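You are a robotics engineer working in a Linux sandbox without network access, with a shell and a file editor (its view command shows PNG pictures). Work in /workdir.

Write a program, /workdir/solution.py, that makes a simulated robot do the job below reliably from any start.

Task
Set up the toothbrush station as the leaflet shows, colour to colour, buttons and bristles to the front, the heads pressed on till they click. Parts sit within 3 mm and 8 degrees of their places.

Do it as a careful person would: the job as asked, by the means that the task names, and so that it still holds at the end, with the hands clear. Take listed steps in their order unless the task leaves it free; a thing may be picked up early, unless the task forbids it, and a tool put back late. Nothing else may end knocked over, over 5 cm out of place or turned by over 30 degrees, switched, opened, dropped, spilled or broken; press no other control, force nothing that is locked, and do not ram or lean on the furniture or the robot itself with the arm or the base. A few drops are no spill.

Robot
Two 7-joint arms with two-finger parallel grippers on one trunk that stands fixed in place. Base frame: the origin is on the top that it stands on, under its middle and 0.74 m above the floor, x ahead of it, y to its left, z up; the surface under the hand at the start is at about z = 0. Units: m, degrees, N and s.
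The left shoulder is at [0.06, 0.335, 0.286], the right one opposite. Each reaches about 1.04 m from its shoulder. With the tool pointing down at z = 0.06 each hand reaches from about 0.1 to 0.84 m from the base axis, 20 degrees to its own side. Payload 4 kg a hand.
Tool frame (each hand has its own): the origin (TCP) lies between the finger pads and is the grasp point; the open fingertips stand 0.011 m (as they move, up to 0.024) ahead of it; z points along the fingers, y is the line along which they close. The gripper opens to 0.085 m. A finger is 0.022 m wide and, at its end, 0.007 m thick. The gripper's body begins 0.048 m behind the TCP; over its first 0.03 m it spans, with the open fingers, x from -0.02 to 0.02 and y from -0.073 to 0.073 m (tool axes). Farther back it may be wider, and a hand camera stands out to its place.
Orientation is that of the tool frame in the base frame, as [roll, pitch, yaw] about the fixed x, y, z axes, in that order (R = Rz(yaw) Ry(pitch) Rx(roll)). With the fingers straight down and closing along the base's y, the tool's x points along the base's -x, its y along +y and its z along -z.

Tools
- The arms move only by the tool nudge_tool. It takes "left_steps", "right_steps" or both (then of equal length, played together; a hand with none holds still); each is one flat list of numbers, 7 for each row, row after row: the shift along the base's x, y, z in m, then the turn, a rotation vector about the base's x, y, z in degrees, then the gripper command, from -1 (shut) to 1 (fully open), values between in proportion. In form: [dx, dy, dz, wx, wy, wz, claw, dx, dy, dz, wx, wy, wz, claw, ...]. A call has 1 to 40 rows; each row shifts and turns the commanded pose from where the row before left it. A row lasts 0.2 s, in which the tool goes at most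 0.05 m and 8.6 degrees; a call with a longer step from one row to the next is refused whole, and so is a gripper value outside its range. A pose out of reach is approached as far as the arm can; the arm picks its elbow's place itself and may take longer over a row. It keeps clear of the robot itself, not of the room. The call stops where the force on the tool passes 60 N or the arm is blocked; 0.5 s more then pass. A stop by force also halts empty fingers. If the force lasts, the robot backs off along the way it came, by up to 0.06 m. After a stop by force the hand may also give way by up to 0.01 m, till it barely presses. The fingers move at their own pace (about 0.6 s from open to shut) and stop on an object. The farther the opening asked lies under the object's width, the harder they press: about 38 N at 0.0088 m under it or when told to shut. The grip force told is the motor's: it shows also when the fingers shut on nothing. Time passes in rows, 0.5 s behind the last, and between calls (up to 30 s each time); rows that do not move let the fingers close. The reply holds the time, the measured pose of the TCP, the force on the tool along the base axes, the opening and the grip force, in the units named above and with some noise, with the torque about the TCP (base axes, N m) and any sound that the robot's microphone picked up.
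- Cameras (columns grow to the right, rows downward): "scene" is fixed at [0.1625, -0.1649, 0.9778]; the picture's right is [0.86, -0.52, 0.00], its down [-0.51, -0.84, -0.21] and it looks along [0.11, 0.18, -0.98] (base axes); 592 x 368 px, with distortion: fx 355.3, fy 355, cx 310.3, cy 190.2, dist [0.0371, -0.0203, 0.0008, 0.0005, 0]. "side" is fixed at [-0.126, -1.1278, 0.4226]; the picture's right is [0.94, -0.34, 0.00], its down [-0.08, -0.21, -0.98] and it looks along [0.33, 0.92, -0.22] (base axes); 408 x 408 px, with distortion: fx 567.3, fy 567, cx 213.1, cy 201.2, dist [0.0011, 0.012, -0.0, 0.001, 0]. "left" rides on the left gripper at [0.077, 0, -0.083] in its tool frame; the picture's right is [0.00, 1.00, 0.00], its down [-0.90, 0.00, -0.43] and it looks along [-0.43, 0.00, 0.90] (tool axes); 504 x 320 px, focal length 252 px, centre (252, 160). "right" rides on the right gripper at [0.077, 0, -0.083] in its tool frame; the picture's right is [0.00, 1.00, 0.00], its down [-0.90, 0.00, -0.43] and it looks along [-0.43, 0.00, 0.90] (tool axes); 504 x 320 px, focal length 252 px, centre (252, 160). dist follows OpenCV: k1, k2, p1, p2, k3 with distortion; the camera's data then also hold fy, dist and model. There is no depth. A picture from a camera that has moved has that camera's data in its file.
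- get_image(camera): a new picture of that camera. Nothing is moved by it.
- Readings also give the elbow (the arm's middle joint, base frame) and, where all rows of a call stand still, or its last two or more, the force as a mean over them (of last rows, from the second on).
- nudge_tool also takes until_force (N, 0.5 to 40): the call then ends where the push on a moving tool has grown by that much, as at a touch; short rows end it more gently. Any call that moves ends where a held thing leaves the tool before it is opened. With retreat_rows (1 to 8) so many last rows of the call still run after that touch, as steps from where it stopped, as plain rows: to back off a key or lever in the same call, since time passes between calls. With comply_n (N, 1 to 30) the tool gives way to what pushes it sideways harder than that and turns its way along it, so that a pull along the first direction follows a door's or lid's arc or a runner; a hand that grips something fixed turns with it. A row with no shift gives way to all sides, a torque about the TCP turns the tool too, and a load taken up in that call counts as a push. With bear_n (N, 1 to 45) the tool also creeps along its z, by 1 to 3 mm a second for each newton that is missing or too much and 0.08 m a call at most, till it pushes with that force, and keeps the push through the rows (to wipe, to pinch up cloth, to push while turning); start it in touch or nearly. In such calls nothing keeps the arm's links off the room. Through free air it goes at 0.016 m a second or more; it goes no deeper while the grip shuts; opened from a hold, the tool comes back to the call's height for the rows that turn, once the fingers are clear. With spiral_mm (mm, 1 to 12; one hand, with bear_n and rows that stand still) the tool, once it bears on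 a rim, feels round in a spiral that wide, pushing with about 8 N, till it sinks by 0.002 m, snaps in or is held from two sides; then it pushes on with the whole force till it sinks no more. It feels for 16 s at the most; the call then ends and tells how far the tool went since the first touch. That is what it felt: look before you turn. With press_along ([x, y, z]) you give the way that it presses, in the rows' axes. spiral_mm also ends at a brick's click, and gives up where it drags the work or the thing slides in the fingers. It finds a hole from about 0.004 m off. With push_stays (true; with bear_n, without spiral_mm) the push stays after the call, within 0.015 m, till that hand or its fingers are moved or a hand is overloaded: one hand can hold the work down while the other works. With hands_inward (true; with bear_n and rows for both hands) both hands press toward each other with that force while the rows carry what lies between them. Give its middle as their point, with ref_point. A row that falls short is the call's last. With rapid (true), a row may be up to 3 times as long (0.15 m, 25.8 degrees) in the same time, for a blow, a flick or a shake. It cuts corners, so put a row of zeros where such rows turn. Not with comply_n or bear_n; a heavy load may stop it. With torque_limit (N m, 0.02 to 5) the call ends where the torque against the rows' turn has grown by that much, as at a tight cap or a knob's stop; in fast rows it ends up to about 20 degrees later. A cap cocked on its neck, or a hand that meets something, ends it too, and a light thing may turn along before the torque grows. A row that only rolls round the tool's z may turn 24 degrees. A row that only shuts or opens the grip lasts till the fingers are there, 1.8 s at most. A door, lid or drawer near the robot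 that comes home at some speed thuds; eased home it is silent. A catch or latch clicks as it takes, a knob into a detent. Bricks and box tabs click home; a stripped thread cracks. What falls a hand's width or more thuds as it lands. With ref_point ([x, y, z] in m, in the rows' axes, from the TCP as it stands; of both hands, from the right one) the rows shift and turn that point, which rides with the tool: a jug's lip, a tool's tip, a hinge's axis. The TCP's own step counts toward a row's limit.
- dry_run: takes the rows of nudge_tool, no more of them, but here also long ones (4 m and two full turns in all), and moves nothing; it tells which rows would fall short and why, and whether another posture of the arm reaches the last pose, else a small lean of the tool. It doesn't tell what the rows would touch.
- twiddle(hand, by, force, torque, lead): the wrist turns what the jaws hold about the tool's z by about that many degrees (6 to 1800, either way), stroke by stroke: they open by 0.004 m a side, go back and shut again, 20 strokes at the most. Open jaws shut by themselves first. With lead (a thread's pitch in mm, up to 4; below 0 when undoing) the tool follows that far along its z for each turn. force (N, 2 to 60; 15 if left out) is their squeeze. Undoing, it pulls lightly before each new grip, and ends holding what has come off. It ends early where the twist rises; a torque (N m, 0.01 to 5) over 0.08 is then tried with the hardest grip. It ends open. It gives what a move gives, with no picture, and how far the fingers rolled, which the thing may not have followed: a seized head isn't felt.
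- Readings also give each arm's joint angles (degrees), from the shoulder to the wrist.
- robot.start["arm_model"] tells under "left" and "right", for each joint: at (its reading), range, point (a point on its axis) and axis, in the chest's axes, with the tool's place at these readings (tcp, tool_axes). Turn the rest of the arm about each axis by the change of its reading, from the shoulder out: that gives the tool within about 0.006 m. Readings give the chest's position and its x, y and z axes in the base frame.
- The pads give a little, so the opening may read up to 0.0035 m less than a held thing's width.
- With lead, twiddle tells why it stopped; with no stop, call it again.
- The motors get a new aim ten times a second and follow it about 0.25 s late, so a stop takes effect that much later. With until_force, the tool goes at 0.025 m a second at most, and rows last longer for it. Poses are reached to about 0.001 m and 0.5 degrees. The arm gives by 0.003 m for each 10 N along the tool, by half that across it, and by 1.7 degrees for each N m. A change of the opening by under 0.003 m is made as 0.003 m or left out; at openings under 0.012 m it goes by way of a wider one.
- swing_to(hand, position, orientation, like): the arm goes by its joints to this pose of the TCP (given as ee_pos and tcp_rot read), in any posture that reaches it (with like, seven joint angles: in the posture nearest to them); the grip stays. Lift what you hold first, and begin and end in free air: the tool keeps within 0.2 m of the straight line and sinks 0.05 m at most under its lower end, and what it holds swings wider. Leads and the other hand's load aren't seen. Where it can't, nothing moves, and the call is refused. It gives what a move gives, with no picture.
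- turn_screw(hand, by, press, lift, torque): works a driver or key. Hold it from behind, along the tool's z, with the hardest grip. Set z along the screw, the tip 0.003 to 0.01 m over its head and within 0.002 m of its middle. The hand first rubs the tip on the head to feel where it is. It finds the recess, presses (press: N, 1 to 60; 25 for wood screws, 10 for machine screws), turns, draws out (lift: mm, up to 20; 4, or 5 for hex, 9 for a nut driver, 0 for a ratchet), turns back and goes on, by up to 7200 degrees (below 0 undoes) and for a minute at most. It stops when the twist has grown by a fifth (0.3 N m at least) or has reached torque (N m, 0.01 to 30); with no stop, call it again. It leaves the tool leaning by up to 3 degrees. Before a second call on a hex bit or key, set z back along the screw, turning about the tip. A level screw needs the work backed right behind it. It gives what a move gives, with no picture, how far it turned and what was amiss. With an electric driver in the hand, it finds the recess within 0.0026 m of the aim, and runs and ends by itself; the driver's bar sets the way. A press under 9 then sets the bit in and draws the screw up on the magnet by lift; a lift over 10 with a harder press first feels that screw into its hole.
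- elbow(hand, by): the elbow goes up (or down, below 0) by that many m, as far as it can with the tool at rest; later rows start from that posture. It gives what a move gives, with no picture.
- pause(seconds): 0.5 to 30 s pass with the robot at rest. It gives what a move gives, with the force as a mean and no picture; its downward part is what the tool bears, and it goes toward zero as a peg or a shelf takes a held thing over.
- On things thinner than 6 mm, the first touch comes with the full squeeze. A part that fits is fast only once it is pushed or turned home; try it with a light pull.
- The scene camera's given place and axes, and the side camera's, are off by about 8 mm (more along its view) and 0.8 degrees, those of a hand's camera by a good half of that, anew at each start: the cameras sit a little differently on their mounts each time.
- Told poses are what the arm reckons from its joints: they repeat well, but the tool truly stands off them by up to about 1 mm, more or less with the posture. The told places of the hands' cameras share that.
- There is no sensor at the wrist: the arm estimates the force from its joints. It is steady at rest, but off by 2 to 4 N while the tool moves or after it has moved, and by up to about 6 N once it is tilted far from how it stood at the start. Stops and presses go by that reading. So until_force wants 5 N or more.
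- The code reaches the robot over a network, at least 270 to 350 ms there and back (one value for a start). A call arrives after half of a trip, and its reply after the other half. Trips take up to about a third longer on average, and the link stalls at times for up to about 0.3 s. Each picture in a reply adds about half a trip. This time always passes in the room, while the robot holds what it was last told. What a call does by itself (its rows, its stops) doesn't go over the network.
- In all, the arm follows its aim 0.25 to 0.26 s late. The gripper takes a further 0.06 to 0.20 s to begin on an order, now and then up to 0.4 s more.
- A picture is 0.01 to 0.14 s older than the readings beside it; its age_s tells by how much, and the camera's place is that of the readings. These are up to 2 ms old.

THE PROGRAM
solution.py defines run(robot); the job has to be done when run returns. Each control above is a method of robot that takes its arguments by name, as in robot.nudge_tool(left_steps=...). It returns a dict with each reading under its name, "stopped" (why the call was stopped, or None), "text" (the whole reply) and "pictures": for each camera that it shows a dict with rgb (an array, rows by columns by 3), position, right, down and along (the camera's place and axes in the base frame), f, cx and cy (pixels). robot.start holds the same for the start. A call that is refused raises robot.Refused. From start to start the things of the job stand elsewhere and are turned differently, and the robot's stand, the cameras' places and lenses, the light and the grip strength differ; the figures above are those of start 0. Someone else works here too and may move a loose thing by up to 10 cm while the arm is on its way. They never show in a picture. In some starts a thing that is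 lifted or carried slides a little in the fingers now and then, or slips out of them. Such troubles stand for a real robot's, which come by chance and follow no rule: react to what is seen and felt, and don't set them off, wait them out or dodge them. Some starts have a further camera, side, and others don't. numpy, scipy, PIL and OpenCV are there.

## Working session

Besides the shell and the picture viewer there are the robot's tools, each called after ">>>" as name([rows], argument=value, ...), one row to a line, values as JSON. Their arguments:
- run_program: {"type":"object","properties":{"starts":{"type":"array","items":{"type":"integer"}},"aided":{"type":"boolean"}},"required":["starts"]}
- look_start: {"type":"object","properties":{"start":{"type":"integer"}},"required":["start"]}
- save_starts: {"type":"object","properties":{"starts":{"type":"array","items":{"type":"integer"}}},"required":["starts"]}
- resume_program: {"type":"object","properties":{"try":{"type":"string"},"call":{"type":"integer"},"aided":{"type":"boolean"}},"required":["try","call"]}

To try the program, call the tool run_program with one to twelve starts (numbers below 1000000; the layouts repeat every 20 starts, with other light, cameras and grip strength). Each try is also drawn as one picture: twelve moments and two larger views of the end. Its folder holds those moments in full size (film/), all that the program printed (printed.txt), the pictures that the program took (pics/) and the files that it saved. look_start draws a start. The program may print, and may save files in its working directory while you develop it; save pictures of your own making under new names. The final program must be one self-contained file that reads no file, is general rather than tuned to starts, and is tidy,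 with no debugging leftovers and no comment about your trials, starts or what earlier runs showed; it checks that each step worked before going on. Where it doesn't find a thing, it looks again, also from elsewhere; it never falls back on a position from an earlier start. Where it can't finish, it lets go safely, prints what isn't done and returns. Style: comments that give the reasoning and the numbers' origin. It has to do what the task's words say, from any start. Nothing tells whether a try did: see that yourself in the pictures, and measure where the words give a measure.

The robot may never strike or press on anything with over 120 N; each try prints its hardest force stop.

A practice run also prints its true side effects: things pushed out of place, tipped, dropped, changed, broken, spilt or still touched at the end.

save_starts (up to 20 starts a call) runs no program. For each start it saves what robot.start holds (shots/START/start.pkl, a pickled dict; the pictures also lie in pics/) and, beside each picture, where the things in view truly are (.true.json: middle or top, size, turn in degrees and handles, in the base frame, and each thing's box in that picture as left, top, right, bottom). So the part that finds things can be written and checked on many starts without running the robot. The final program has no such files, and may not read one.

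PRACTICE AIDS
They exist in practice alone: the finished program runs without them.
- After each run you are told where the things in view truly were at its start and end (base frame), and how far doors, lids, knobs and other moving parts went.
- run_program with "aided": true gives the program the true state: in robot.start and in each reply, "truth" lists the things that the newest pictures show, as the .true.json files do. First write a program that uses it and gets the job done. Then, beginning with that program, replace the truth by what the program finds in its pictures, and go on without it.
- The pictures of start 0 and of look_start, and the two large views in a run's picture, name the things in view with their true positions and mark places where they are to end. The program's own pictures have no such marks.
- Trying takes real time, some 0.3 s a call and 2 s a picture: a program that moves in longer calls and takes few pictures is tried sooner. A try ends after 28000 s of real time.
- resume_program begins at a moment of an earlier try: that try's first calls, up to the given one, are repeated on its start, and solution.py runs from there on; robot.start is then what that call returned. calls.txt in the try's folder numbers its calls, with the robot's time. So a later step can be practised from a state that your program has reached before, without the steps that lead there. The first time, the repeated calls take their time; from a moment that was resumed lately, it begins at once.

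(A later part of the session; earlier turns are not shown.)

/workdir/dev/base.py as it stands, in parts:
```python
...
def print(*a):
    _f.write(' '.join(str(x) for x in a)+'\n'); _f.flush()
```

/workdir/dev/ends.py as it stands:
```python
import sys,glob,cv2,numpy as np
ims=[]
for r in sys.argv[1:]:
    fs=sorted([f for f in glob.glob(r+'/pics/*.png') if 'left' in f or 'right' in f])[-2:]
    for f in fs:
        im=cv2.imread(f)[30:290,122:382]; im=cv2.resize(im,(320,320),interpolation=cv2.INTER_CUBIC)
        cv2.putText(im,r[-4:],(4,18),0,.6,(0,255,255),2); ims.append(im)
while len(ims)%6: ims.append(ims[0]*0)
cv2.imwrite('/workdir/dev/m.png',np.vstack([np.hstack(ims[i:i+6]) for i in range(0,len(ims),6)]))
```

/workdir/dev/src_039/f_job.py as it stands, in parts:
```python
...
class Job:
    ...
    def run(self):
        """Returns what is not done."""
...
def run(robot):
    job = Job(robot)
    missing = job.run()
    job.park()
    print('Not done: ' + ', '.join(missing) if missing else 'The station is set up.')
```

View /workdir/dev/m.png

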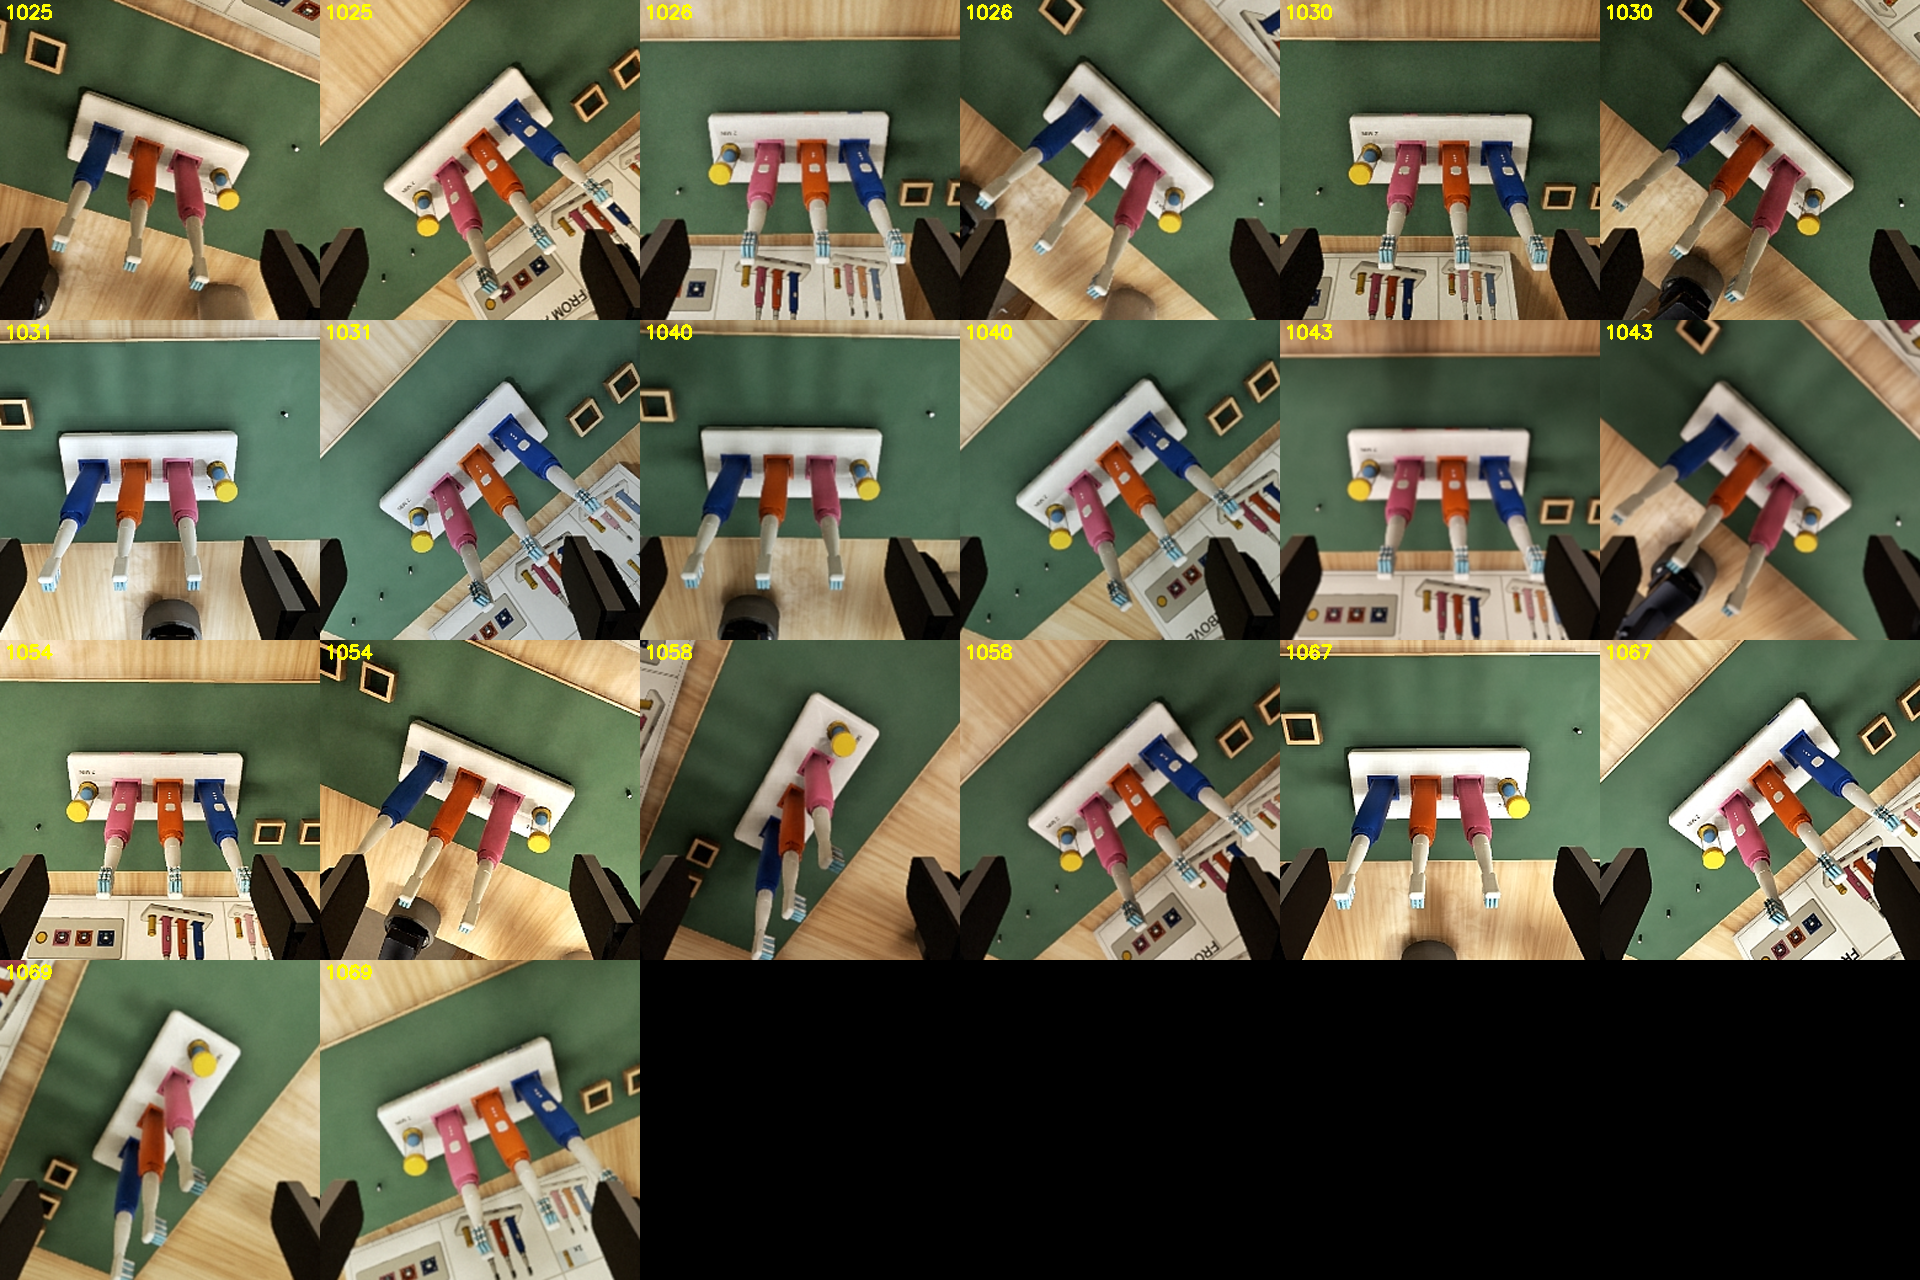

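>>> run_program(starts=[1081,1082,1084,1088,1092,1093,1095,1096,1097,1099])

```text
start 1081: the program ran to its end; ended at 683 s after 264 calls; force stops 0; side effects: none; picture: runs/041_start1081/film.png
truly, at the start (base frame, m): blue brush handle middle [0.42, 0.19, 0.084], turned -90.0 degrees; blue brush ring middle [0.201, 0.287, 0.005], turned -110.0 degrees; orange brush handle middle [0.42, 0.32, 0.084], turned -90.0 degrees; orange brush ring middle [0.242, 0.192, 0.014], turned 153.0 degrees; pink brush handle middle [0.42, 0.255, 0.084], turned -90.0 degrees; pink brush ring middle [0.199, 0.186, 0.005], turned 22.0 degrees; sand timer middle [0.243, -0.257, 0.047], turned -36.0 degrees; sonic brush head middle [0.412, -0.135, 0.044], turned -90.0 degrees; sonic brush head middle [0.412, -0.195, 0.044], turned -90.0 degrees; sonic brush head middle [0.412, -0.255, 0.044], turned -90.0 degrees; toothbrush station middle [0.35, 0.03, 0.021], turned -90.0 degrees; green work board middle [0.36, 0.03, 0.012], turned -90.0 degrees; toothbrush leaflet middle [0.631, 0.096, 0.133], turned -86.0 degrees
truly, at the end (base frame, m): blue brush handle middle [0.35, 0.098, 0.092], turned -90.0 degrees; blue brush ring middle [0.351, 0.099, 0.147], turned -112.0 degrees; orange brush handle middle [0.35, 0.046, 0.092], turned -89.0 degrees; orange brush ring middle [0.35, 0.047, 0.147], turned 154.0 degrees; pink brush handle middle [0.35, -0.006, 0.092], turned -90.0 degrees; pink brush ring middle [0.35, -0.007, 0.147], turned 22.0 degrees; sand timer middle [0.35, -0.054, 0.055], turned -66.0 degrees; sonic brush head middle [0.347, -0.006, 0.187], turned -90.0 degrees; sonic brush head middle [0.347, 0.046, 0.187], turned -90.0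 degrees; sonic brush head middle [0.348, 0.098, 0.187], turned -90.0 degrees; toothbrush leaflet middle [0.631, 0.096, 0.133], turned -86.0 degrees
The station is set up.

start 1082: the program ran to its end; ended at 688 s after 269 calls; force stops 0; side effects: none; picture: runs/041_start1082/film.png
truly, at the start (base frame, m): blue brush handle middle [0.37, 0.19, 0.084], turned -90.0 degrees; blue brush ring middle [0.147, 0.225, 0.005], turned 173.0 degrees; orange brush handle middle [0.37, 0.32, 0.084], turned -90.0 degrees; orange brush ring middle [0.147, 0.15, 0.005], turned -23.0 degrees; pink brush handle middle [0.37, 0.255, 0.084], turned -90.0 degrees; pink brush ring middle [0.222, 0.084, 0.014], turned 47.0 degrees; sand timer middle [0.126, -0.131, 0.012], turned 89.0 degrees; sonic brush head middle [0.362, -0.135, 0.044], turned -90.0 degrees; sonic brush head middle [0.362, -0.195, 0.044], turned -90.0 degrees; sonic brush head middle [0.362, -0.255, 0.044], turned -90.0 degrees; toothbrush leaflet middle [0.576, 0.059, 0.133], turned -88.0 degrees; toothbrush station middle [0.3, 0.03, 0.021], turned -90.0 degrees; green work board middle [0.31, 0.03, 0.012], turned -90.0 degrees
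truly, at the end (base frame, m): blue brush handle middle [0.3, 0.098, 0.092], turned -90.0 degrees; blue brush ring middle [0.3, 0.099, 0.147], turned 174.0 degrees; orange brush handle middle [0.3, 0.046, 0.092], turned -90.0 degrees; orange brush ring middle [0.301, 0.046, 0.147], turned -21.0 degrees; pink brush handle middle [0.3, -0.006, 0.092], turned -90.0 degrees; pink brush ring middle [0.301, -0.006, 0.147], turned 47.0 degrees; sand timer middle [0.3, -0.055, 0.055], turned 72.0 degrees; sonic brush head middle [0.298, -0.006, 0.187], turned -90.0 degrees; sonic brush head middle [0.298, 0.046, 0.187], turned -90.0 degrees; sonic brush head middle [0.297, 0.098, 0.187], turned -90.0 degrees; toothbrush leaflet middle [0.576, 0.059, 0.133], turned -88.0 degrees
The station is set up.

start 1084: the program ran to its end; ended at 1109 s after 438 calls; force stops 0; side effects: none; picture: runs/041_start1084/film.png
truly, at the start (base frame, m): blue brush handle middle [0.37, 0.19, 0.084], turned -90.0 degrees; blue brush ring middle [0.216, 0.118, 0.014], turned -51.0 degrees; orange brush handle middle [0.37, 0.32, 0.084], turned -90.0 degrees; orange brush ring middle [0.234, 0.169, 0.014], turned -56.0 degrees; pink brush handle middle [0.37, 0.255, 0.084], turned -90.0 degrees; sand timer middle [0.202, -0.042, 0.047], turned 152.0 degrees; sonic brush head middle [0.362, -0.135, 0.044], turned -90.0 degrees; sonic brush head middle [0.362, -0.195, 0.044], turned -90.0 degrees; sonic brush head middle [0.362, -0.255, 0.044], turned -90.0 degrees; toothbrush station middle [0.3, 0.03, 0.021], turned -90.0 degrees; toothbrush leaflet middle [0.566, 0.02, 0.133], turned -89.0 degrees; green work board middle [0.31, 0.03, 0.012], turned -90.0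 degrees
truly, at the end (base frame, m): blue brush handle middle [0.301, 0.098, 0.092], turned -90.0 degrees; blue brush ring middle [0.301, 0.098, 0.147], turned -51.0 degrees; orange brush handle middle [0.3, 0.046, 0.092], turned -91.0 degrees; orange brush ring middle [0.3, 0.047, 0.147], turned -55.0 degrees; pink brush handle middle [0.3, -0.006, 0.092], turned -90.0 degrees; pink brush ring middle [0.3, -0.005, 0.147], turned -39.0 degrees; sand timer middle [0.301, -0.055, 0.055], turned -16.0 degrees; sonic brush head middle [0.298, -0.006, 0.187], turned -89.0 degrees; sonic brush head middle [0.298, 0.046, 0.187], turned -90.0 degrees; sonic brush head middle [0.298, 0.098, 0.187], turned -90.0 degrees
blue handle: it slipped out of the fingers
blue ring: it is no longer where it was
head for the blue handle: it slipped out of the fingers
sand timer: it slipped out of the fingers
The station is set up.

start 1088: the program ran to its end; ended at 1121 s after 427 calls; force stops 0; side effects: none; picture: runs/041_start1088/film.png
truly, at the start (base frame, m): blue brush handle middle [0.37, 0.14, 0.084], turned -90.0 degrees; blue brush ring middle [0.195, 0.284, 0.014], turned 14.0 degrees; orange brush handle middle [0.37, 0.27, 0.084], turned -90.0 degrees; orange brush ring middle [0.187, 0.032, 0.014], turned -7.0 degrees; pink brush handle middle [0.37, 0.205, 0.084], turned -90.0 degrees; pink brush ring middle [0.211, 0.151, 0.014], turned 102.0 degrees; sand timer middle [0.122, -0.015, 0.012], turned 86.0 degrees; sonic brush head middle [0.362, -0.185, 0.044], turned -90.0 degrees; sonic brush head middle [0.362, -0.245, 0.044], turned -90.0 degrees; sonic brush head middle [0.362, -0.305, 0.044], turned -90.0 degrees; toothbrush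 leaflet middle [0.573, -0.041, 0.133], turned -92.0 degrees; toothbrush station middle [0.3, -0.02, 0.021], turned -90.0 degrees; green work board middle [0.31, -0.02, 0.012], turned -90.0 degrees
truly, at the end (base frame, m): blue brush handle middle [0.3, 0.048, 0.092], turned -90.0 degrees; blue brush ring middle [0.301, 0.048, 0.147], turned 12.0 degrees; orange brush handle middle [0.3, -0.004, 0.092], turned -91.0 degrees; orange brush ring middle [0.3, -0.004, 0.147], turned -7.0 degrees; pink brush handle middle [0.3, -0.056, 0.092], turned -90.0 degrees; pink brush ring middle [0.3, -0.056, 0.147], turned 102.0 degrees; sand timer middle [0.3, -0.104, 0.055], turned 49.0 degrees; sonic brush head middle [0.298, -0.056, 0.187], turned -91.0 degrees; sonic brush head middle [0.298, -0.004, 0.187], turned -90.0 degrees; sonic brush head middle [0.298, 0.048, 0.187], turned -90.0 degrees; toothbrush leaflet middle [0.573, -0.041, 0.133], turned -92.0 degrees
orange handle: it slipped out of the fingers
orange handle: it slipped out of the fingers
orange handle: it slipped out of the fingers
orange handle: it slipped out of the fingers
head for the blue handle: it did not get there
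The station is set up.

start 1092: the program ran to its end; ended at 678 s after 256 calls; force stops 0; side effects: none; picture: runs/041_start1092/film.png
truly, at the start (base frame, m): blue brush handle middle [0.42, 0.14, 0.084], turned -90.0 degrees; blue brush ring middle [0.235, 0.161, 0.014], turned -130.0 degrees; orange brush handle middle [0.42, 0.27, 0.084], turned -90.0 degrees; orange brush ring middle [0.284, 0.159, 0.014], turned -61.0 degrees; pink brush handle middle [0.42, 0.205, 0.084], turned -90.0 degrees; pink brush ring middle [0.235, 0.021, 0.014], turned -19.0 degrees; sand timer middle [0.241, -0.139, 0.047], turned -7.0 degrees; sonic brush head middle [0.412, -0.185, 0.044], turned -90.0 degrees; sonic brush head middle [0.412, -0.245, 0.044], turned -90.0 degrees; sonic brush head middle [0.412, -0.305, 0.044], turned -90.0 degrees; toothbrush leaflet middle [0.631, -0.116, 0.133], turned -89.0 degrees; toothbrush station middle [0.35, -0.02, 0.021], turned -90.0 degrees; green work board middle [0.36, -0.02, 0.012], turned -90.0 degrees
truly, at the end (base frame, m): blue brush handle middle [0.35, 0.048, 0.092], turned -90.0 degrees; blue brush ring middle [0.35, 0.048, 0.147], turned -130.0 degrees; orange brush handle middle [0.35, -0.004, 0.092], turned -90.0 degrees; orange brush ring middle [0.35, -0.003, 0.147], turned -62.0 degrees; pink brush handle middle [0.35, -0.056, 0.092], turned -90.0 degrees; pink brush ring middle [0.35, -0.055, 0.147], turned -17.0 degrees; sand timer middle [0.35, -0.104, 0.055], turned -22.0 degrees; sonic brush head middle [0.348, -0.056, 0.187], turned -90.0 degrees; sonic brush head middle [0.348, -0.004, 0.187], turned -89.0 degrees; sonic brush head middle [0.348, 0.048, 0.187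], turned -91.0 degrees; toothbrush leaflet middle [0.631, -0.116, 0.133], turned -89.0 degrees
The station is set up.

start 1093: the program ran to its end; ended at 657 s after 262 calls; force stops 0; side effects: none; picture: runs/041_start1093/film.png
truly, at the start (base frame, m): blue brush handle middle [0.42, 0.09, 0.084], turned -90.0 degrees; blue brush ring middle [0.263, 0.071, 0.014], turned -68.0 degrees; orange brush handle middle [0.42, 0.22, 0.084], turned -90.0 degrees; orange brush ring middle [0.23, 0.013, 0.014], turned 49.0 degrees; pink brush handle middle [0.42, 0.155, 0.084], turned -90.0 degrees; pink brush ring middle [0.296, 0.226, 0.014], turned -125.0 degrees; sand timer middle [0.257, -0.105, 0.047], turned 148.0 degrees; sonic brush head middle [0.412, -0.235, 0.044], turned -90.0 degrees; sonic brush head middle [0.412, -0.295, 0.044], turned -90.0 degrees; sonic brush head middle [0.412, -0.355, 0.044], turned -90.0 degrees; toothbrush leaflet middle [0.645, -0.096, 0.133], turned -91.0 degrees; toothbrush station middle [0.35, -0.07, 0.021], turned -90.0 degrees; green work board middle [0.36, -0.07, 0.012], turned -90.0 degrees
truly, at the end (base frame, m): blue brush handle middle [0.35, -0.002, 0.092], turned -90.0 degrees; blue brush ring middle [0.351, -0.002, 0.147], turned -35.0 degrees; orange brush handle middle [0.35, -0.054, 0.092], turned -90.0 degrees; orange brush ring middle [0.35, -0.054, 0.147], turned 51.0 degrees; pink brush handle middle [0.35, -0.106, 0.092], turned -89.0 degrees; pink brush ring middle [0.35, -0.106, 0.147], turned -123.0 degrees; sand timer middle [0.349, -0.155, 0.055], turned 148.0 degrees; sonic brush head middle [0.347, -0.106, 0.187], turned -90.0 degrees; sonic brush head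 middle [0.347, -0.054, 0.187], turned -90.0 degrees; sonic brush head middle [0.348, -0.002, 0.187], turned -90.0 degrees; toothbrush leaflet middle [0.645, -0.096, 0.133], turned -91.0 degrees
The station is set up.

start 1095: the program ran to its end; ended at 760 s after 297 calls; force stops 0; side effects: none; picture: runs/041_start1095/film.png
truly, at the start (base frame, m): blue brush handle middle [0.42, 0.14, 0.084], turned -90.0 degrees; blue brush ring middle [0.216, 0.347, 0.005], turned 117.0 degrees; orange brush handle middle [0.42, 0.27, 0.084], turned -90.0 degrees; orange brush ring middle [0.236, 0.237, 0.014], turned -105.0 degrees; pink brush handle middle [0.42, 0.205, 0.084], turned -90.0 degrees; pink brush ring middle [0.221, 0.277, 0.014], turned 43.0 degrees; sand timer middle [0.248, 0.004, 0.047], turned -44.0 degrees; sonic brush head middle [0.412, -0.185, 0.044], turned -90.0 degrees; sonic brush head middle [0.412, -0.245, 0.044], turned -90.0 degrees; sonic brush head middle [0.412, -0.305, 0.044], turned -90.0 degrees; toothbrush station middle [0.35, -0.02, 0.021], turned -90.0 degrees; green work board middle [0.36, -0.02, 0.012], turned -90.0 degrees; toothbrush leaflet middle [0.626, 0.019, 0.133], turned -87.0 degrees
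truly, at the end (base frame, m): blue brush handle middle [0.35, 0.048, 0.092], turned -90.0 degrees; blue brush ring middle [0.35, 0.048, 0.147], turned 116.0 degrees; orange brush handle middle [0.35, -0.004, 0.092], turned -91.0 degrees; orange brush ring middle [0.351, -0.004, 0.147], turned -104.0 degrees; pink brush handle middle [0.35, -0.056, 0.092], turned -90.0 degrees; pink brush ring middle [0.351, -0.056, 0.147], turned 58.0 degrees; sand timer middle [0.349, -0.104, 0.055], turned -44.0 degrees; sonic brush head middle [0.347, -0.056, 0.187], turned -90.0 degrees; sonic brush head middle [0.347, -0.004, 0.187], turned -90.0 degrees; sonic brush head middle [0.348, 0.048, 0.187], turned -90.0 degrees
blue ring: it is no longer where it was
sand timer: the fingers met something on the way down
The station is set up.

start 1096: the program ran to its end; ended at 675 s after 262 calls; force stops 0; side effects: none; picture: runs/041_start1096/film.png
truly, at the start (base frame, m): blue brush handle middle [0.42, 0.24, 0.084], turned -90.0 degrees; blue brush ring middle [0.277, 0.305, 0.014], turned -19.0 degrees; orange brush handle middle [0.42, 0.37, 0.084], turned -90.0 degrees; orange brush ring middle [0.252, 0.39, 0.014], turned -74.0 degrees; pink brush handle middle [0.42, 0.305, 0.084], turned -90.0 degrees; pink brush ring middle [0.235, 0.225, 0.014], turned 76.0 degrees; sand timer middle [0.223, -0.083, 0.047], turned 45.0 degrees; sonic brush head middle [0.412, -0.085, 0.044], turned -90.0 degrees; sonic brush head middle [0.412, -0.145, 0.044], turned -90.0 degrees; sonic brush head middle [0.412, -0.205, 0.044], turned -90.0 degrees; toothbrush station middle [0.35, 0.08, 0.021], turned -90.0 degrees; green work board middle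 [0.36, 0.08, 0.012], turned -90.0 degrees; toothbrush leaflet middle [0.616, 0.055, 0.133], turned -90.0 degrees
truly, at the end (base frame, m): blue brush handle middle [0.35, 0.148, 0.092], turned -91.0 degrees; blue brush ring middle [0.351, 0.148, 0.147], turned -20.0 degrees; orange brush handle middle [0.35, 0.096, 0.092], turned -89.0 degrees; orange brush ring middle [0.35, 0.095, 0.147], turned -74.0 degrees; pink brush handle middle [0.35, 0.044, 0.092], turned -90.0 degrees; pink brush ring middle [0.351, 0.044, 0.147], turned 77.0 degrees; sand timer middle [0.35, -0.005, 0.055], turned 105.0 degrees; sonic brush head middle [0.348, 0.044, 0.187], turned -90.0 degrees; sonic brush head middle [0.347, 0.096, 0.187], turned -91.0 degrees; sonic brush head middle [0.347, 0.148, 0.187], turned -89.0 degrees; toothbrush leaflet middle [0.616, 0.055, 0.133], turned -90.0 degrees; toothbrush station middle [0.35, 0.08, 0.021], turned -90.0 degrees
The station is set up.

start 1097: the program ran to its end; ended at 972 s after 363 calls; force stops 0; side effects: none; picture: runs/041_start1097/film.png
truly, at the start (base frame, m): blue brush handle middle [0.37, 0.14, 0.084], turned -90.0 degrees; blue brush ring middle [0.243, 0.29, 0.014], turned 142.0 degrees; orange brush handle middle [0.37, 0.27, 0.084], turned -90.0 degrees; orange brush ring middle [0.203, 0.338, 0.005], turned 78.0 degrees; pink brush handle middle [0.37, 0.205, 0.084], turned -90.0 degrees; pink brush ring middle [0.147, 0.166, 0.005], turned 173.0 degrees; sand timer middle [0.123, -0.068, 0.012], turned -85.0 degrees; sonic brush head middle [0.362, -0.185, 0.044], turned -90.0 degrees; sonic brush head middle [0.362, -0.245, 0.044], turned -90.0 degrees; sonic brush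 head middle [0.362, -0.305, 0.044], turned -90.0 degrees; toothbrush leaflet middle [0.581, -0.105, 0.133], turned -87.0 degrees; toothbrush station middle [0.3, -0.02, 0.021], turned -90.0 degrees; green work board middle [0.31, -0.02, 0.012], turned -90.0 degrees
truly, at the end (base frame, m): blue brush handle middle [0.3, 0.048, 0.092], turned -90.0 degrees; blue brush ring middle [0.3, 0.049, 0.147], turned 142.0 degrees; orange brush handle middle [0.3, -0.004, 0.092], turned -90.0 degrees; orange brush ring middle [0.301, -0.003, 0.147], turned 78.0 degrees; pink brush handle middle [0.3, -0.056, 0.092], turned -90.0 degrees; pink brush ring middle [0.3, -0.056, 0.147], turned -152.0 degrees; sand timer middle [0.301, -0.104, 0.055], turned -143.0 degrees; sonic brush head middle [0.298, -0.056, 0.187], turned -88.0 degrees; sonic brush head middle [0.298, -0.004, 0.187], turned -90.0 degrees; sonic brush head middle [0.298, 0.048, 0.187], turned -90.0 degrees; toothbrush leaflet middle [0.581, -0.105, 0.133], turned -87.0 degrees
pink ring: it slipped out of the fingers
pink ring: it is no longer where it was
sand timer: it slipped out of the fingers
The station is set up.

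start 1099: the program ran to its end; ended at 833 s after 320 calls; force stops 0; side effects: none; picture: runs/041_start1099/film.png
truly, at the start (base frame, m): blue brush handle middle [0.42, 0.14, 0.084], turned -90.0 degrees; blue brush ring middle [0.275, 0.364, 0.005], turned 93.0 degrees; orange brush handle middle [0.42, 0.27, 0.084], turned -90.0 degrees; orange brush ring middle [0.195, 0.119, 0.005], turned -50.0 degrees; pink brush handle middle [0.42, 0.205, 0.084], turned -90.0 degrees; pink brush ring middle [0.206, 0.048, 0.009], turned 96.0 degrees; sand timer middle [0.195, -0.142, 0.038], turned -174.0 degrees; sonic brush head middle [0.412, -0.185, 0.044], turned -90.0 degrees; sonic brush head middle [0.412, -0.245, 0.044], turned -90.0 degrees; sonic brush head middle [0.412, -0.305, 0.044], turned -90.0 degrees; toothbrush leaflet middle [0.638, 0.072, 0.133], turned -88.0 degrees; toothbrush station middle [0.35, -0.02, 0.021], turned -90.0 degrees; green work board middle [0.36, -0.02, 0.012], turned -90.0 degrees
truly, at the end (base frame, m): blue brush handle middle [0.35, 0.048, 0.092], turned -90.0 degrees; blue brush ring middle [0.35, 0.048, 0.147], turned 92.0 degrees; orange brush handle middle [0.35, -0.004, 0.092], turned -91.0 degrees; orange brush ring middle [0.35, -0.004, 0.147], turned -24.0 degrees; pink brush handle middle [0.35, -0.056, 0.092], turned -90.0 degrees; pink brush ring middle [0.349, -0.056, 0.147], turned 144.0 degrees; sand timer middle [0.349, -0.105, 0.055], turned 141.0 degrees; sonic brush head middle [0.347, -0.056, 0.187], turned -90.0 degrees; sonic brush head middle [0.347, -0.004, 0.187], turned -90.0 degrees; sonic brush head middle [0.347, 0.048, 0.187], turned -90.0 degrees; toothbrush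 leaflet middle [0.638, 0.072, 0.133], turned -88.0 degrees
orange handle: it slipped out of the fingers
The station is set up.
```

```bash
cd /workdir && python3 dev/ends.py runs/041_* && cp dev/m.png dev/m0.png; cat dev/reb.py; ls runs/041_start1088/pics | tail -130 | tr '\n' ' '; cat runs/041_start1088/printed.txt
```

```text
exec(open('/workdir/dev/t12.py').read().split("if __name__")[0])
st=pickle.load(open('/workdir/shots/8/start.pkl','rb')); Rb=type('R',(),dict(start=st))()
exec('def layout'+open('/workdir/dev/t7.py').read().split('def layout')[1].split('if __name__')[0])
def rebuild(run):
    """calibrations from an unaided run's pictures -> loader of views, station"""
    d=f'/workdir/runs/{run}'; n=int(run.split('start')[1]); sc=layout(n%20)
    fs=[f[:-5] for f in sorted(glob.glob(d+'/pics/*.json')) if not re.search('000_|true',f)]; cal={}; S=[]
    for name,ix in (('right',range(2,6)),('left',range(8,12))):
        V=[from_pic(fs[i],np.zeros(6),np.array([225.,215,198]),.085) for i in ix]
        for v in V: v.hand=V[0].hand
        M=[match_station(v,sc.station,.024,.001,(-4,-2,0,2,4))[1] for v in V]
        V[0].hand.white=np.median([station_white(*p) for p in zip(V,M)],axis=0); s,c=fit_station(V,M,True); S.append(s); cal[name]=V[0].hand
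        print(name,s*[1e3,1e3,1],c,cal[name].mount*1e3,cal[name].white)
    def view(k,opening=.085):
        f=[f for f in fs if int(f.split('/')[-1][:3])==k][0]; h=cal[f.split('_')[-1]]; return from_pic(f,h.mount,h.white,opening)
    return view,np.mean(S,axis=0),sc,all_truth(n)
135_left.json 135_left.png 138_left.json 138_left.png 142_left.json 142_left.png 152_left.json 152_left.png 156_left.json 156_left.png 159_left.json 159_left.png 164_left.json 164_left.png 167_left.json 167_left.png 183_left.json 183_left.png 186_left.json 186_left.png 191_left.json 191_left.png 201_left.json 201_left.png 204_left.json 204_left.png 207_left.json 207_left.png 210_left.json 210_left.png 214_left.json 214_left.png 219_left.json 219_left.png 228_left.json 228_left.png 231_left.json 231_left.png 236_left.json 236_left.png 239_left.json 239_left.png 242_left.json 242_left.png 248_left.json 248_left.png 256_left.json 256_left.png 259_left.json 259_left.png 263_left.json 263_left.png 267_left.json 267_left.png 271_right.json 271_right.png 276_right.json 276_right.png 283_right.json 283_right.png 288_right.json 288_right.png 292_right.json 292_right.png 296_right.json 296_right.png 304_left.json 304_left.png 310_left.json 310_left.png 314_left.json 314_left.png 318_left.json 318_left.png 328_right.json 328_right.png 331_right.json 331_right.png 334_right.json 334_right.png 340_right.json 340_right.png 349_right.json 349_right.png 352_right.json 352_right.png 356_right.json 356_right.png 361_right.json 361_right.png 370_right.json 370_right.png 377_right.json 377_right.png 381_right.json 381_right.png 398_right.json 398_right.png 402_right.json 402_right.png 405_right.json 405_right.png 408_right.json 408_right.png 412_right.json 412_right.png 416_right.json 416_right.png 424_right.json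 424_right.png 429_right.json 429_right.png 434_right.json 434_right.png 445_right.json 445_right.png 449_right.json 449_right.png 454_right.json 454_right.png 459_right.json 459_right.png 466_right.json 466_right.png 469_right.json 469_right.png 472_right.json 472_right.png 477_right.json 477_right.png orange handle: it slipped out of the fingers
orange handle: it slipped out of the fingers
orange handle: it slipped out of the fingers
orange handle: it slipped out of the fingers
head for the blue handle: it did not get there
The station is set up.
```

View /workdir/dev/m0.png

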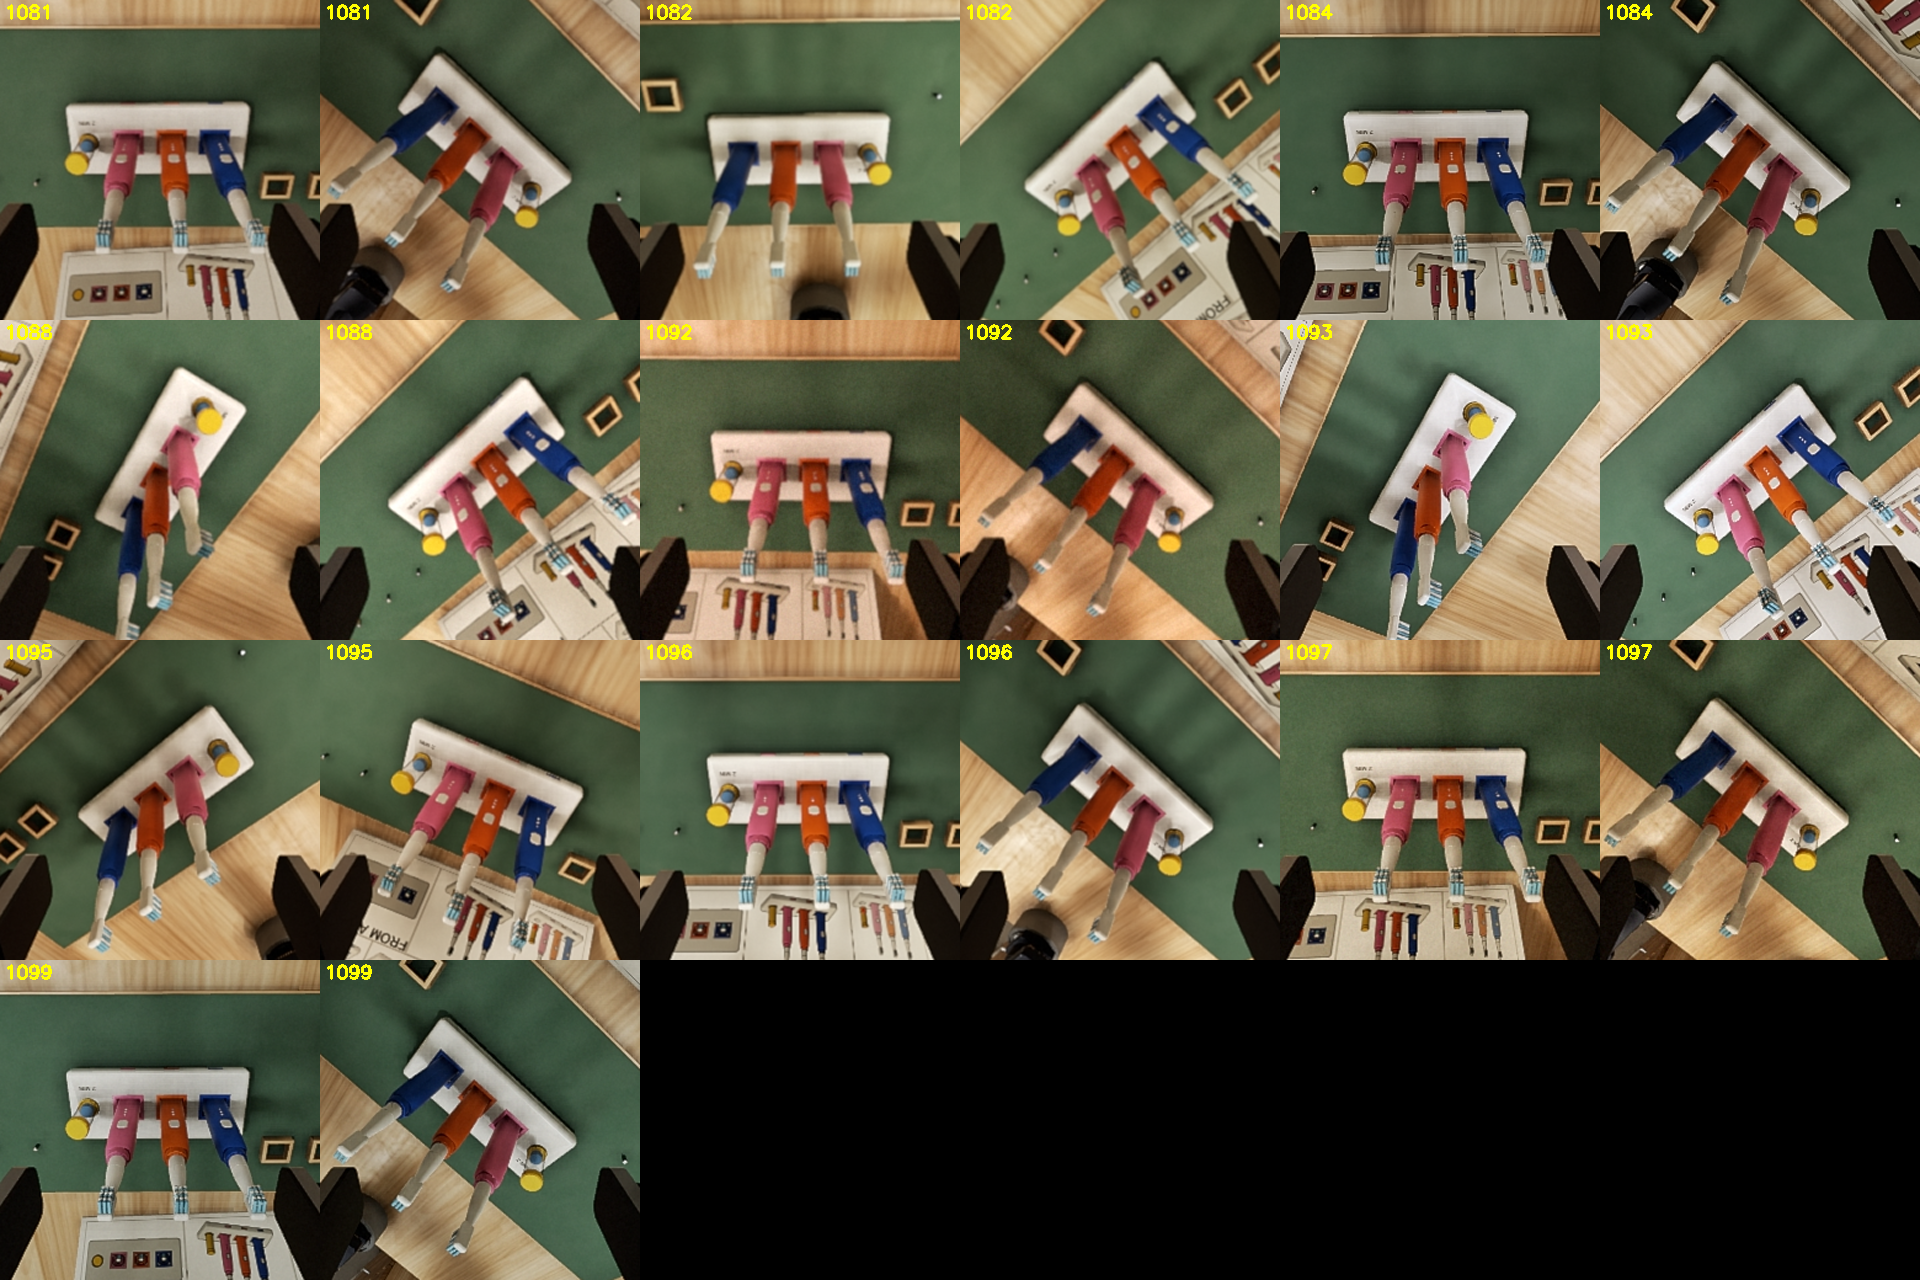

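```bash
cd /workdir && python3 - <<'E'
import glob,cv2,numpy as np
def pics(run,ks):
    out=[]
    for k in ks:
        f=glob.glob(f'runs/{run}/pics/{k:03d}_*.png')[0]; im=cv2.imread(f); cv2.putText(im,f'{run[-4:]} {k}',(4,18),0,.6,(0,255,255),2); out.append(im)
    return out
ims=pics('041_start1088',[361,370,377,381,398,402,405,408,412,416,424,429])
ks=sorted(int(f.split('/')[-1][:3]) for f in glob.glob('runs/041_start1095/pics/*.png'))[-13:-5]
ims+=pics('041_start1095',ks)
cv2.imwrite('dev/m.png',np.vstack([np.hstack(ims[i:i+4]) for i in range(0,len(ims),4)]))
E
awk '$1>=318 && $1<=372' runs/041_start1088/calls.txt | tr '\n' ';'
```

```text
318 822.4 s nudge_tool;319 823.9 s nudge_tool;320 825.4 s nudge_tool;321 830.7 s nudge_tool;322 834.0 s nudge_tool;323 835.9 s nudge_tool;324 836.3 s get_image;325 841.9 s nudge_tool;326 843.7 s elbow;327 845.8 s nudge_tool;328 848.9 s nudge_tool;329 850.2 s nudge_tool;330 850.6 s get_image;331 856.5 s nudge_tool;332 858.4 s nudge_tool;333 862.4 s nudge_tool;334 862.8 s get_image;335 866.5 s nudge_tool;336 867.7 s nudge_tool;337 869.4 s nudge_tool;338 876.2 s nudge_tool;339 878.6 s nudge_tool;340 884.5 s nudge_tool;341 886.4 s elbow;342 888.0 s nudge_tool;343 889.5 s nudge_tool;344 891.2 s nudge_tool;345 894.2 s elbow;346 897.2 s nudge_tool;347 904.7 s swing_to;348 908.0 s nudge_tool;349 909.9 s nudge_tool;350 910.3 s get_image;351 915.6 s nudge_tool;352 917.2 s nudge_tool;353 918.5 s nudge_tool;354 918.9 s get_image;355 924.3 s nudge_tool;356 925.6 s nudge_tool;357 926.0 s get_image;358 930.9 s nudge_tool;359 932.2 s nudge_tool;360 932.6 s get_image;361 937.3 s nudge_tool;362 940.5 s nudge_tool;363 940.9 s get_image;364 944.6 s nudge_tool;365 946.4 s nudge_tool;366 954.1 s nudge_tool;367 954.5 s get_image;368 956.1 s nudge_tool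;369 959.2 s nudge_tool;370 963.4 s nudge_tool;371 965.2 s nudge_tool;372 966.8 s nudge_tool;
```

View /workdir/dev/m.png

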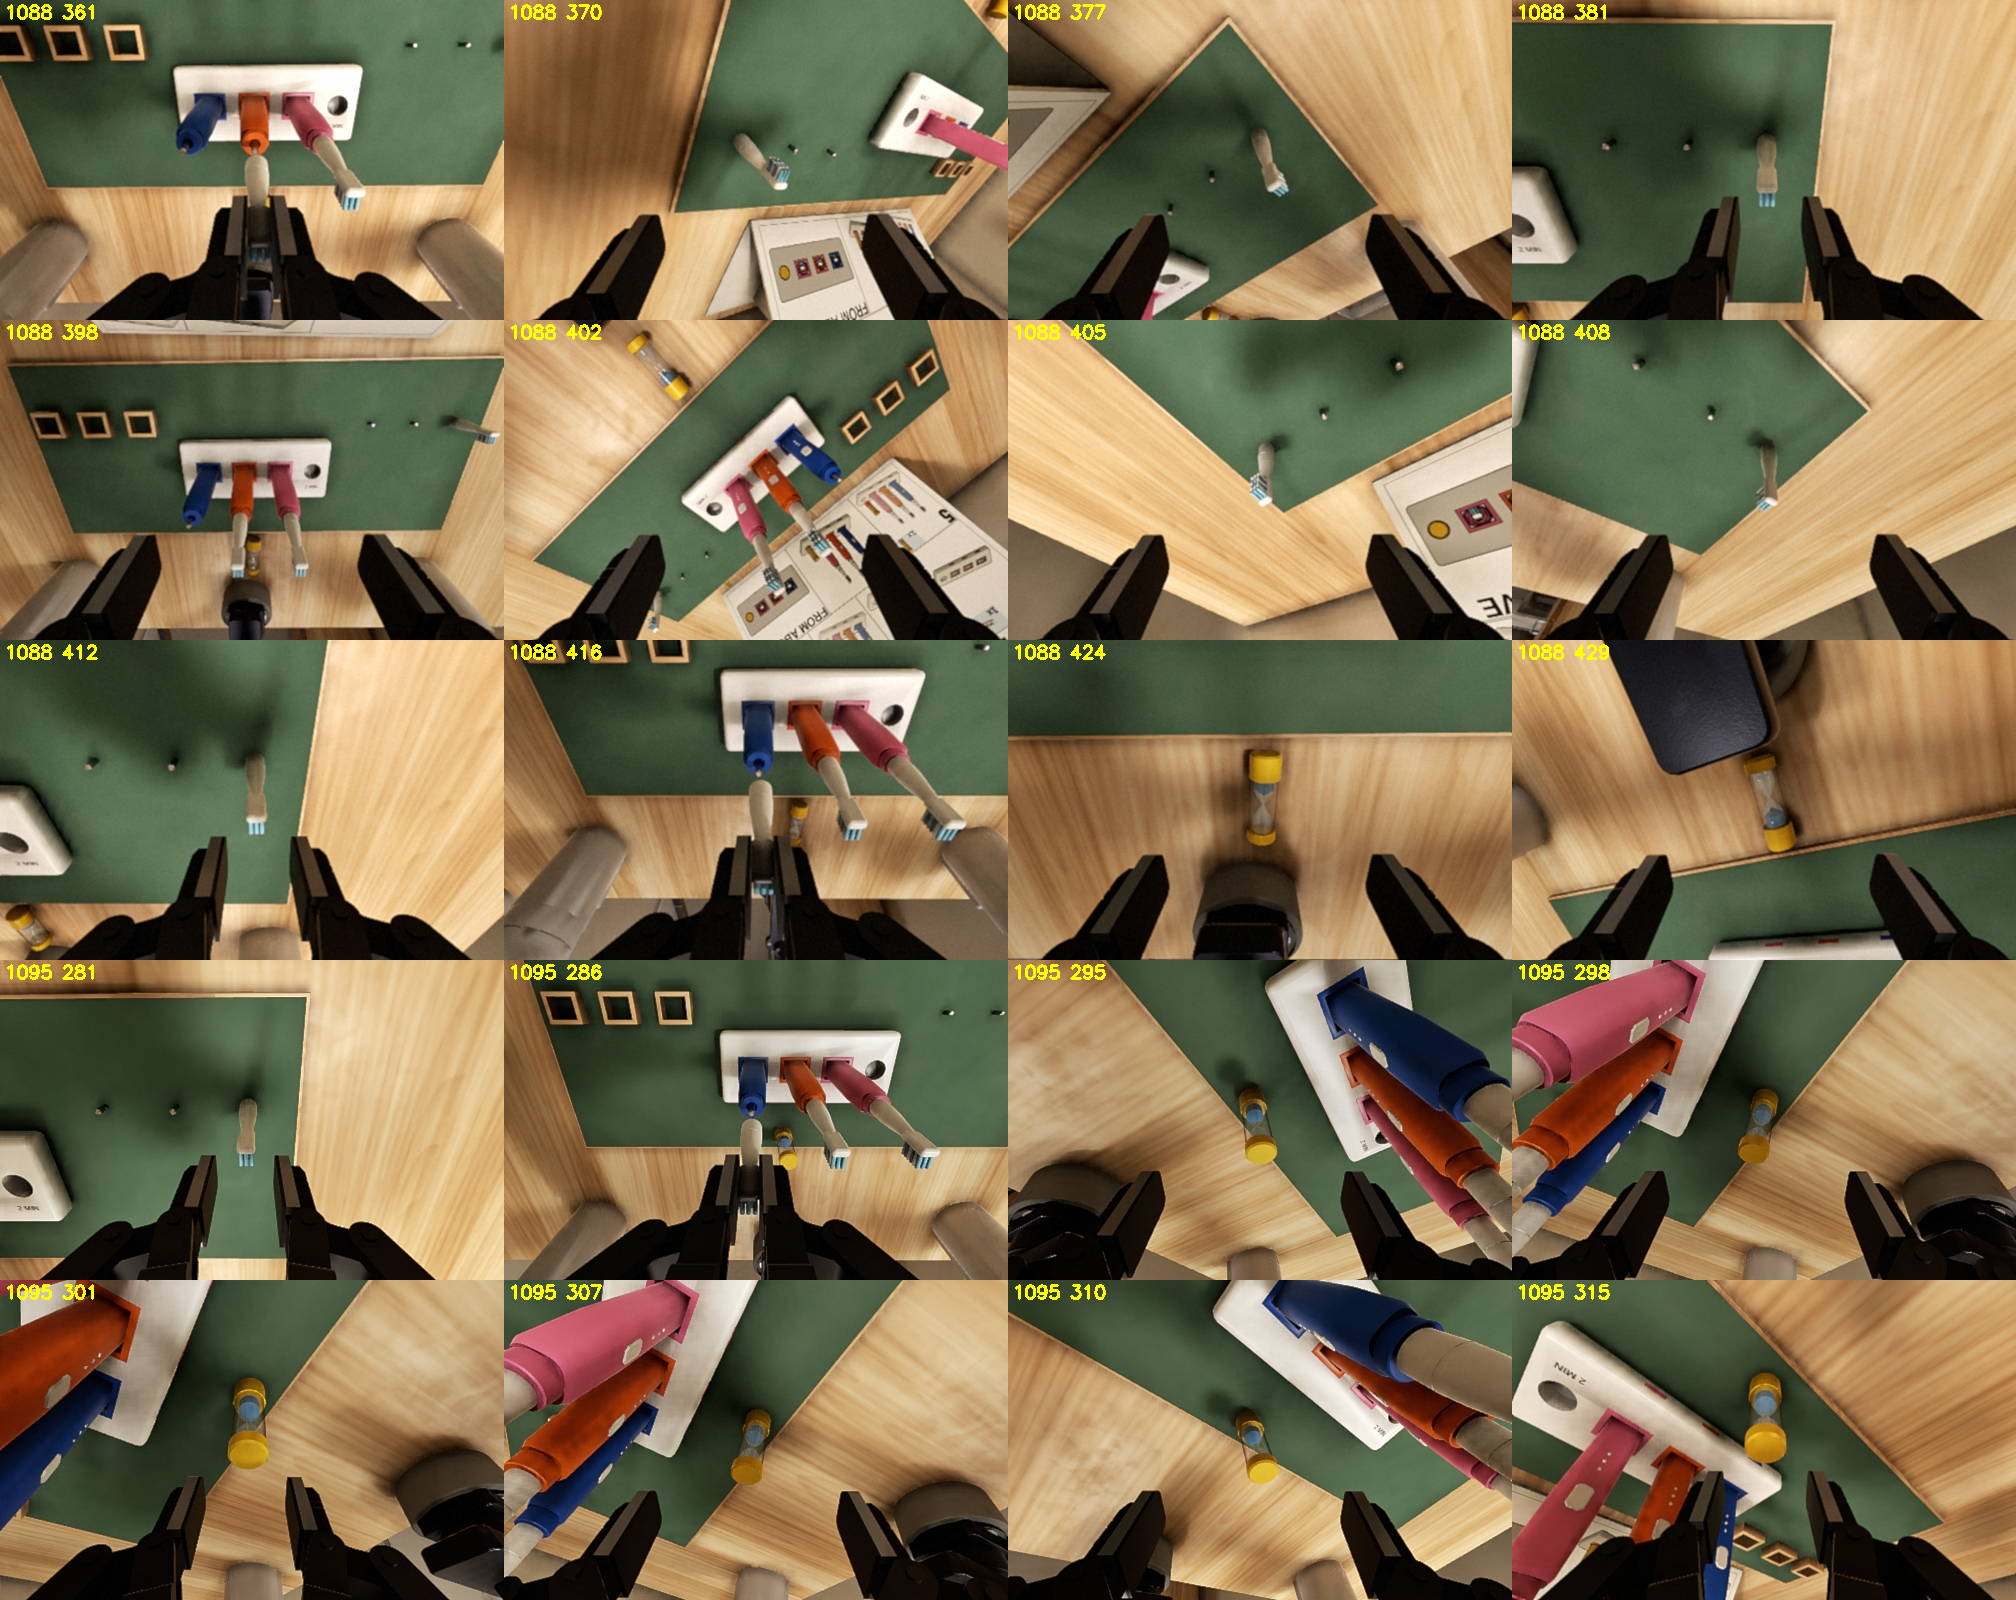

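```bash
cd /workdir && awk '$1>=262 && $1<=282' runs/041_start1095/calls.txt | tr '\n' ';'; cat > solution.py <<'E'
def run(robot):
    print(robot.start.get('text'))
    print(robot.start.get('stopped'))
    robot.get_image(camera='scene'); robot.get_image(camera='right'); robot.get_image(camera='left')
E
```

```text
262 673.8 s nudge_tool;263 676.1 s nudge_tool;264 677.8 s nudge_tool;265 678.1 s get_image;266 683.4 s nudge_tool;267 684.6 s nudge_tool;268 684.9 s get_image;269 695.1 s nudge_tool;270 697.2 s nudge_tool;271 702.6 s nudge_tool;272 704.8 s nudge_tool;273 705.1 s get_image;274 708.5 s nudge_tool;275 710.1 s nudge_tool;276 714.4 s nudge_tool;277 714.8 s get_image;278 716.7 s nudge_tool;279 720.4 s nudge_tool;280 721.8 s nudge_tool;281 723.3 s nudge_tool;282 726.4 s nudge_tool;
```

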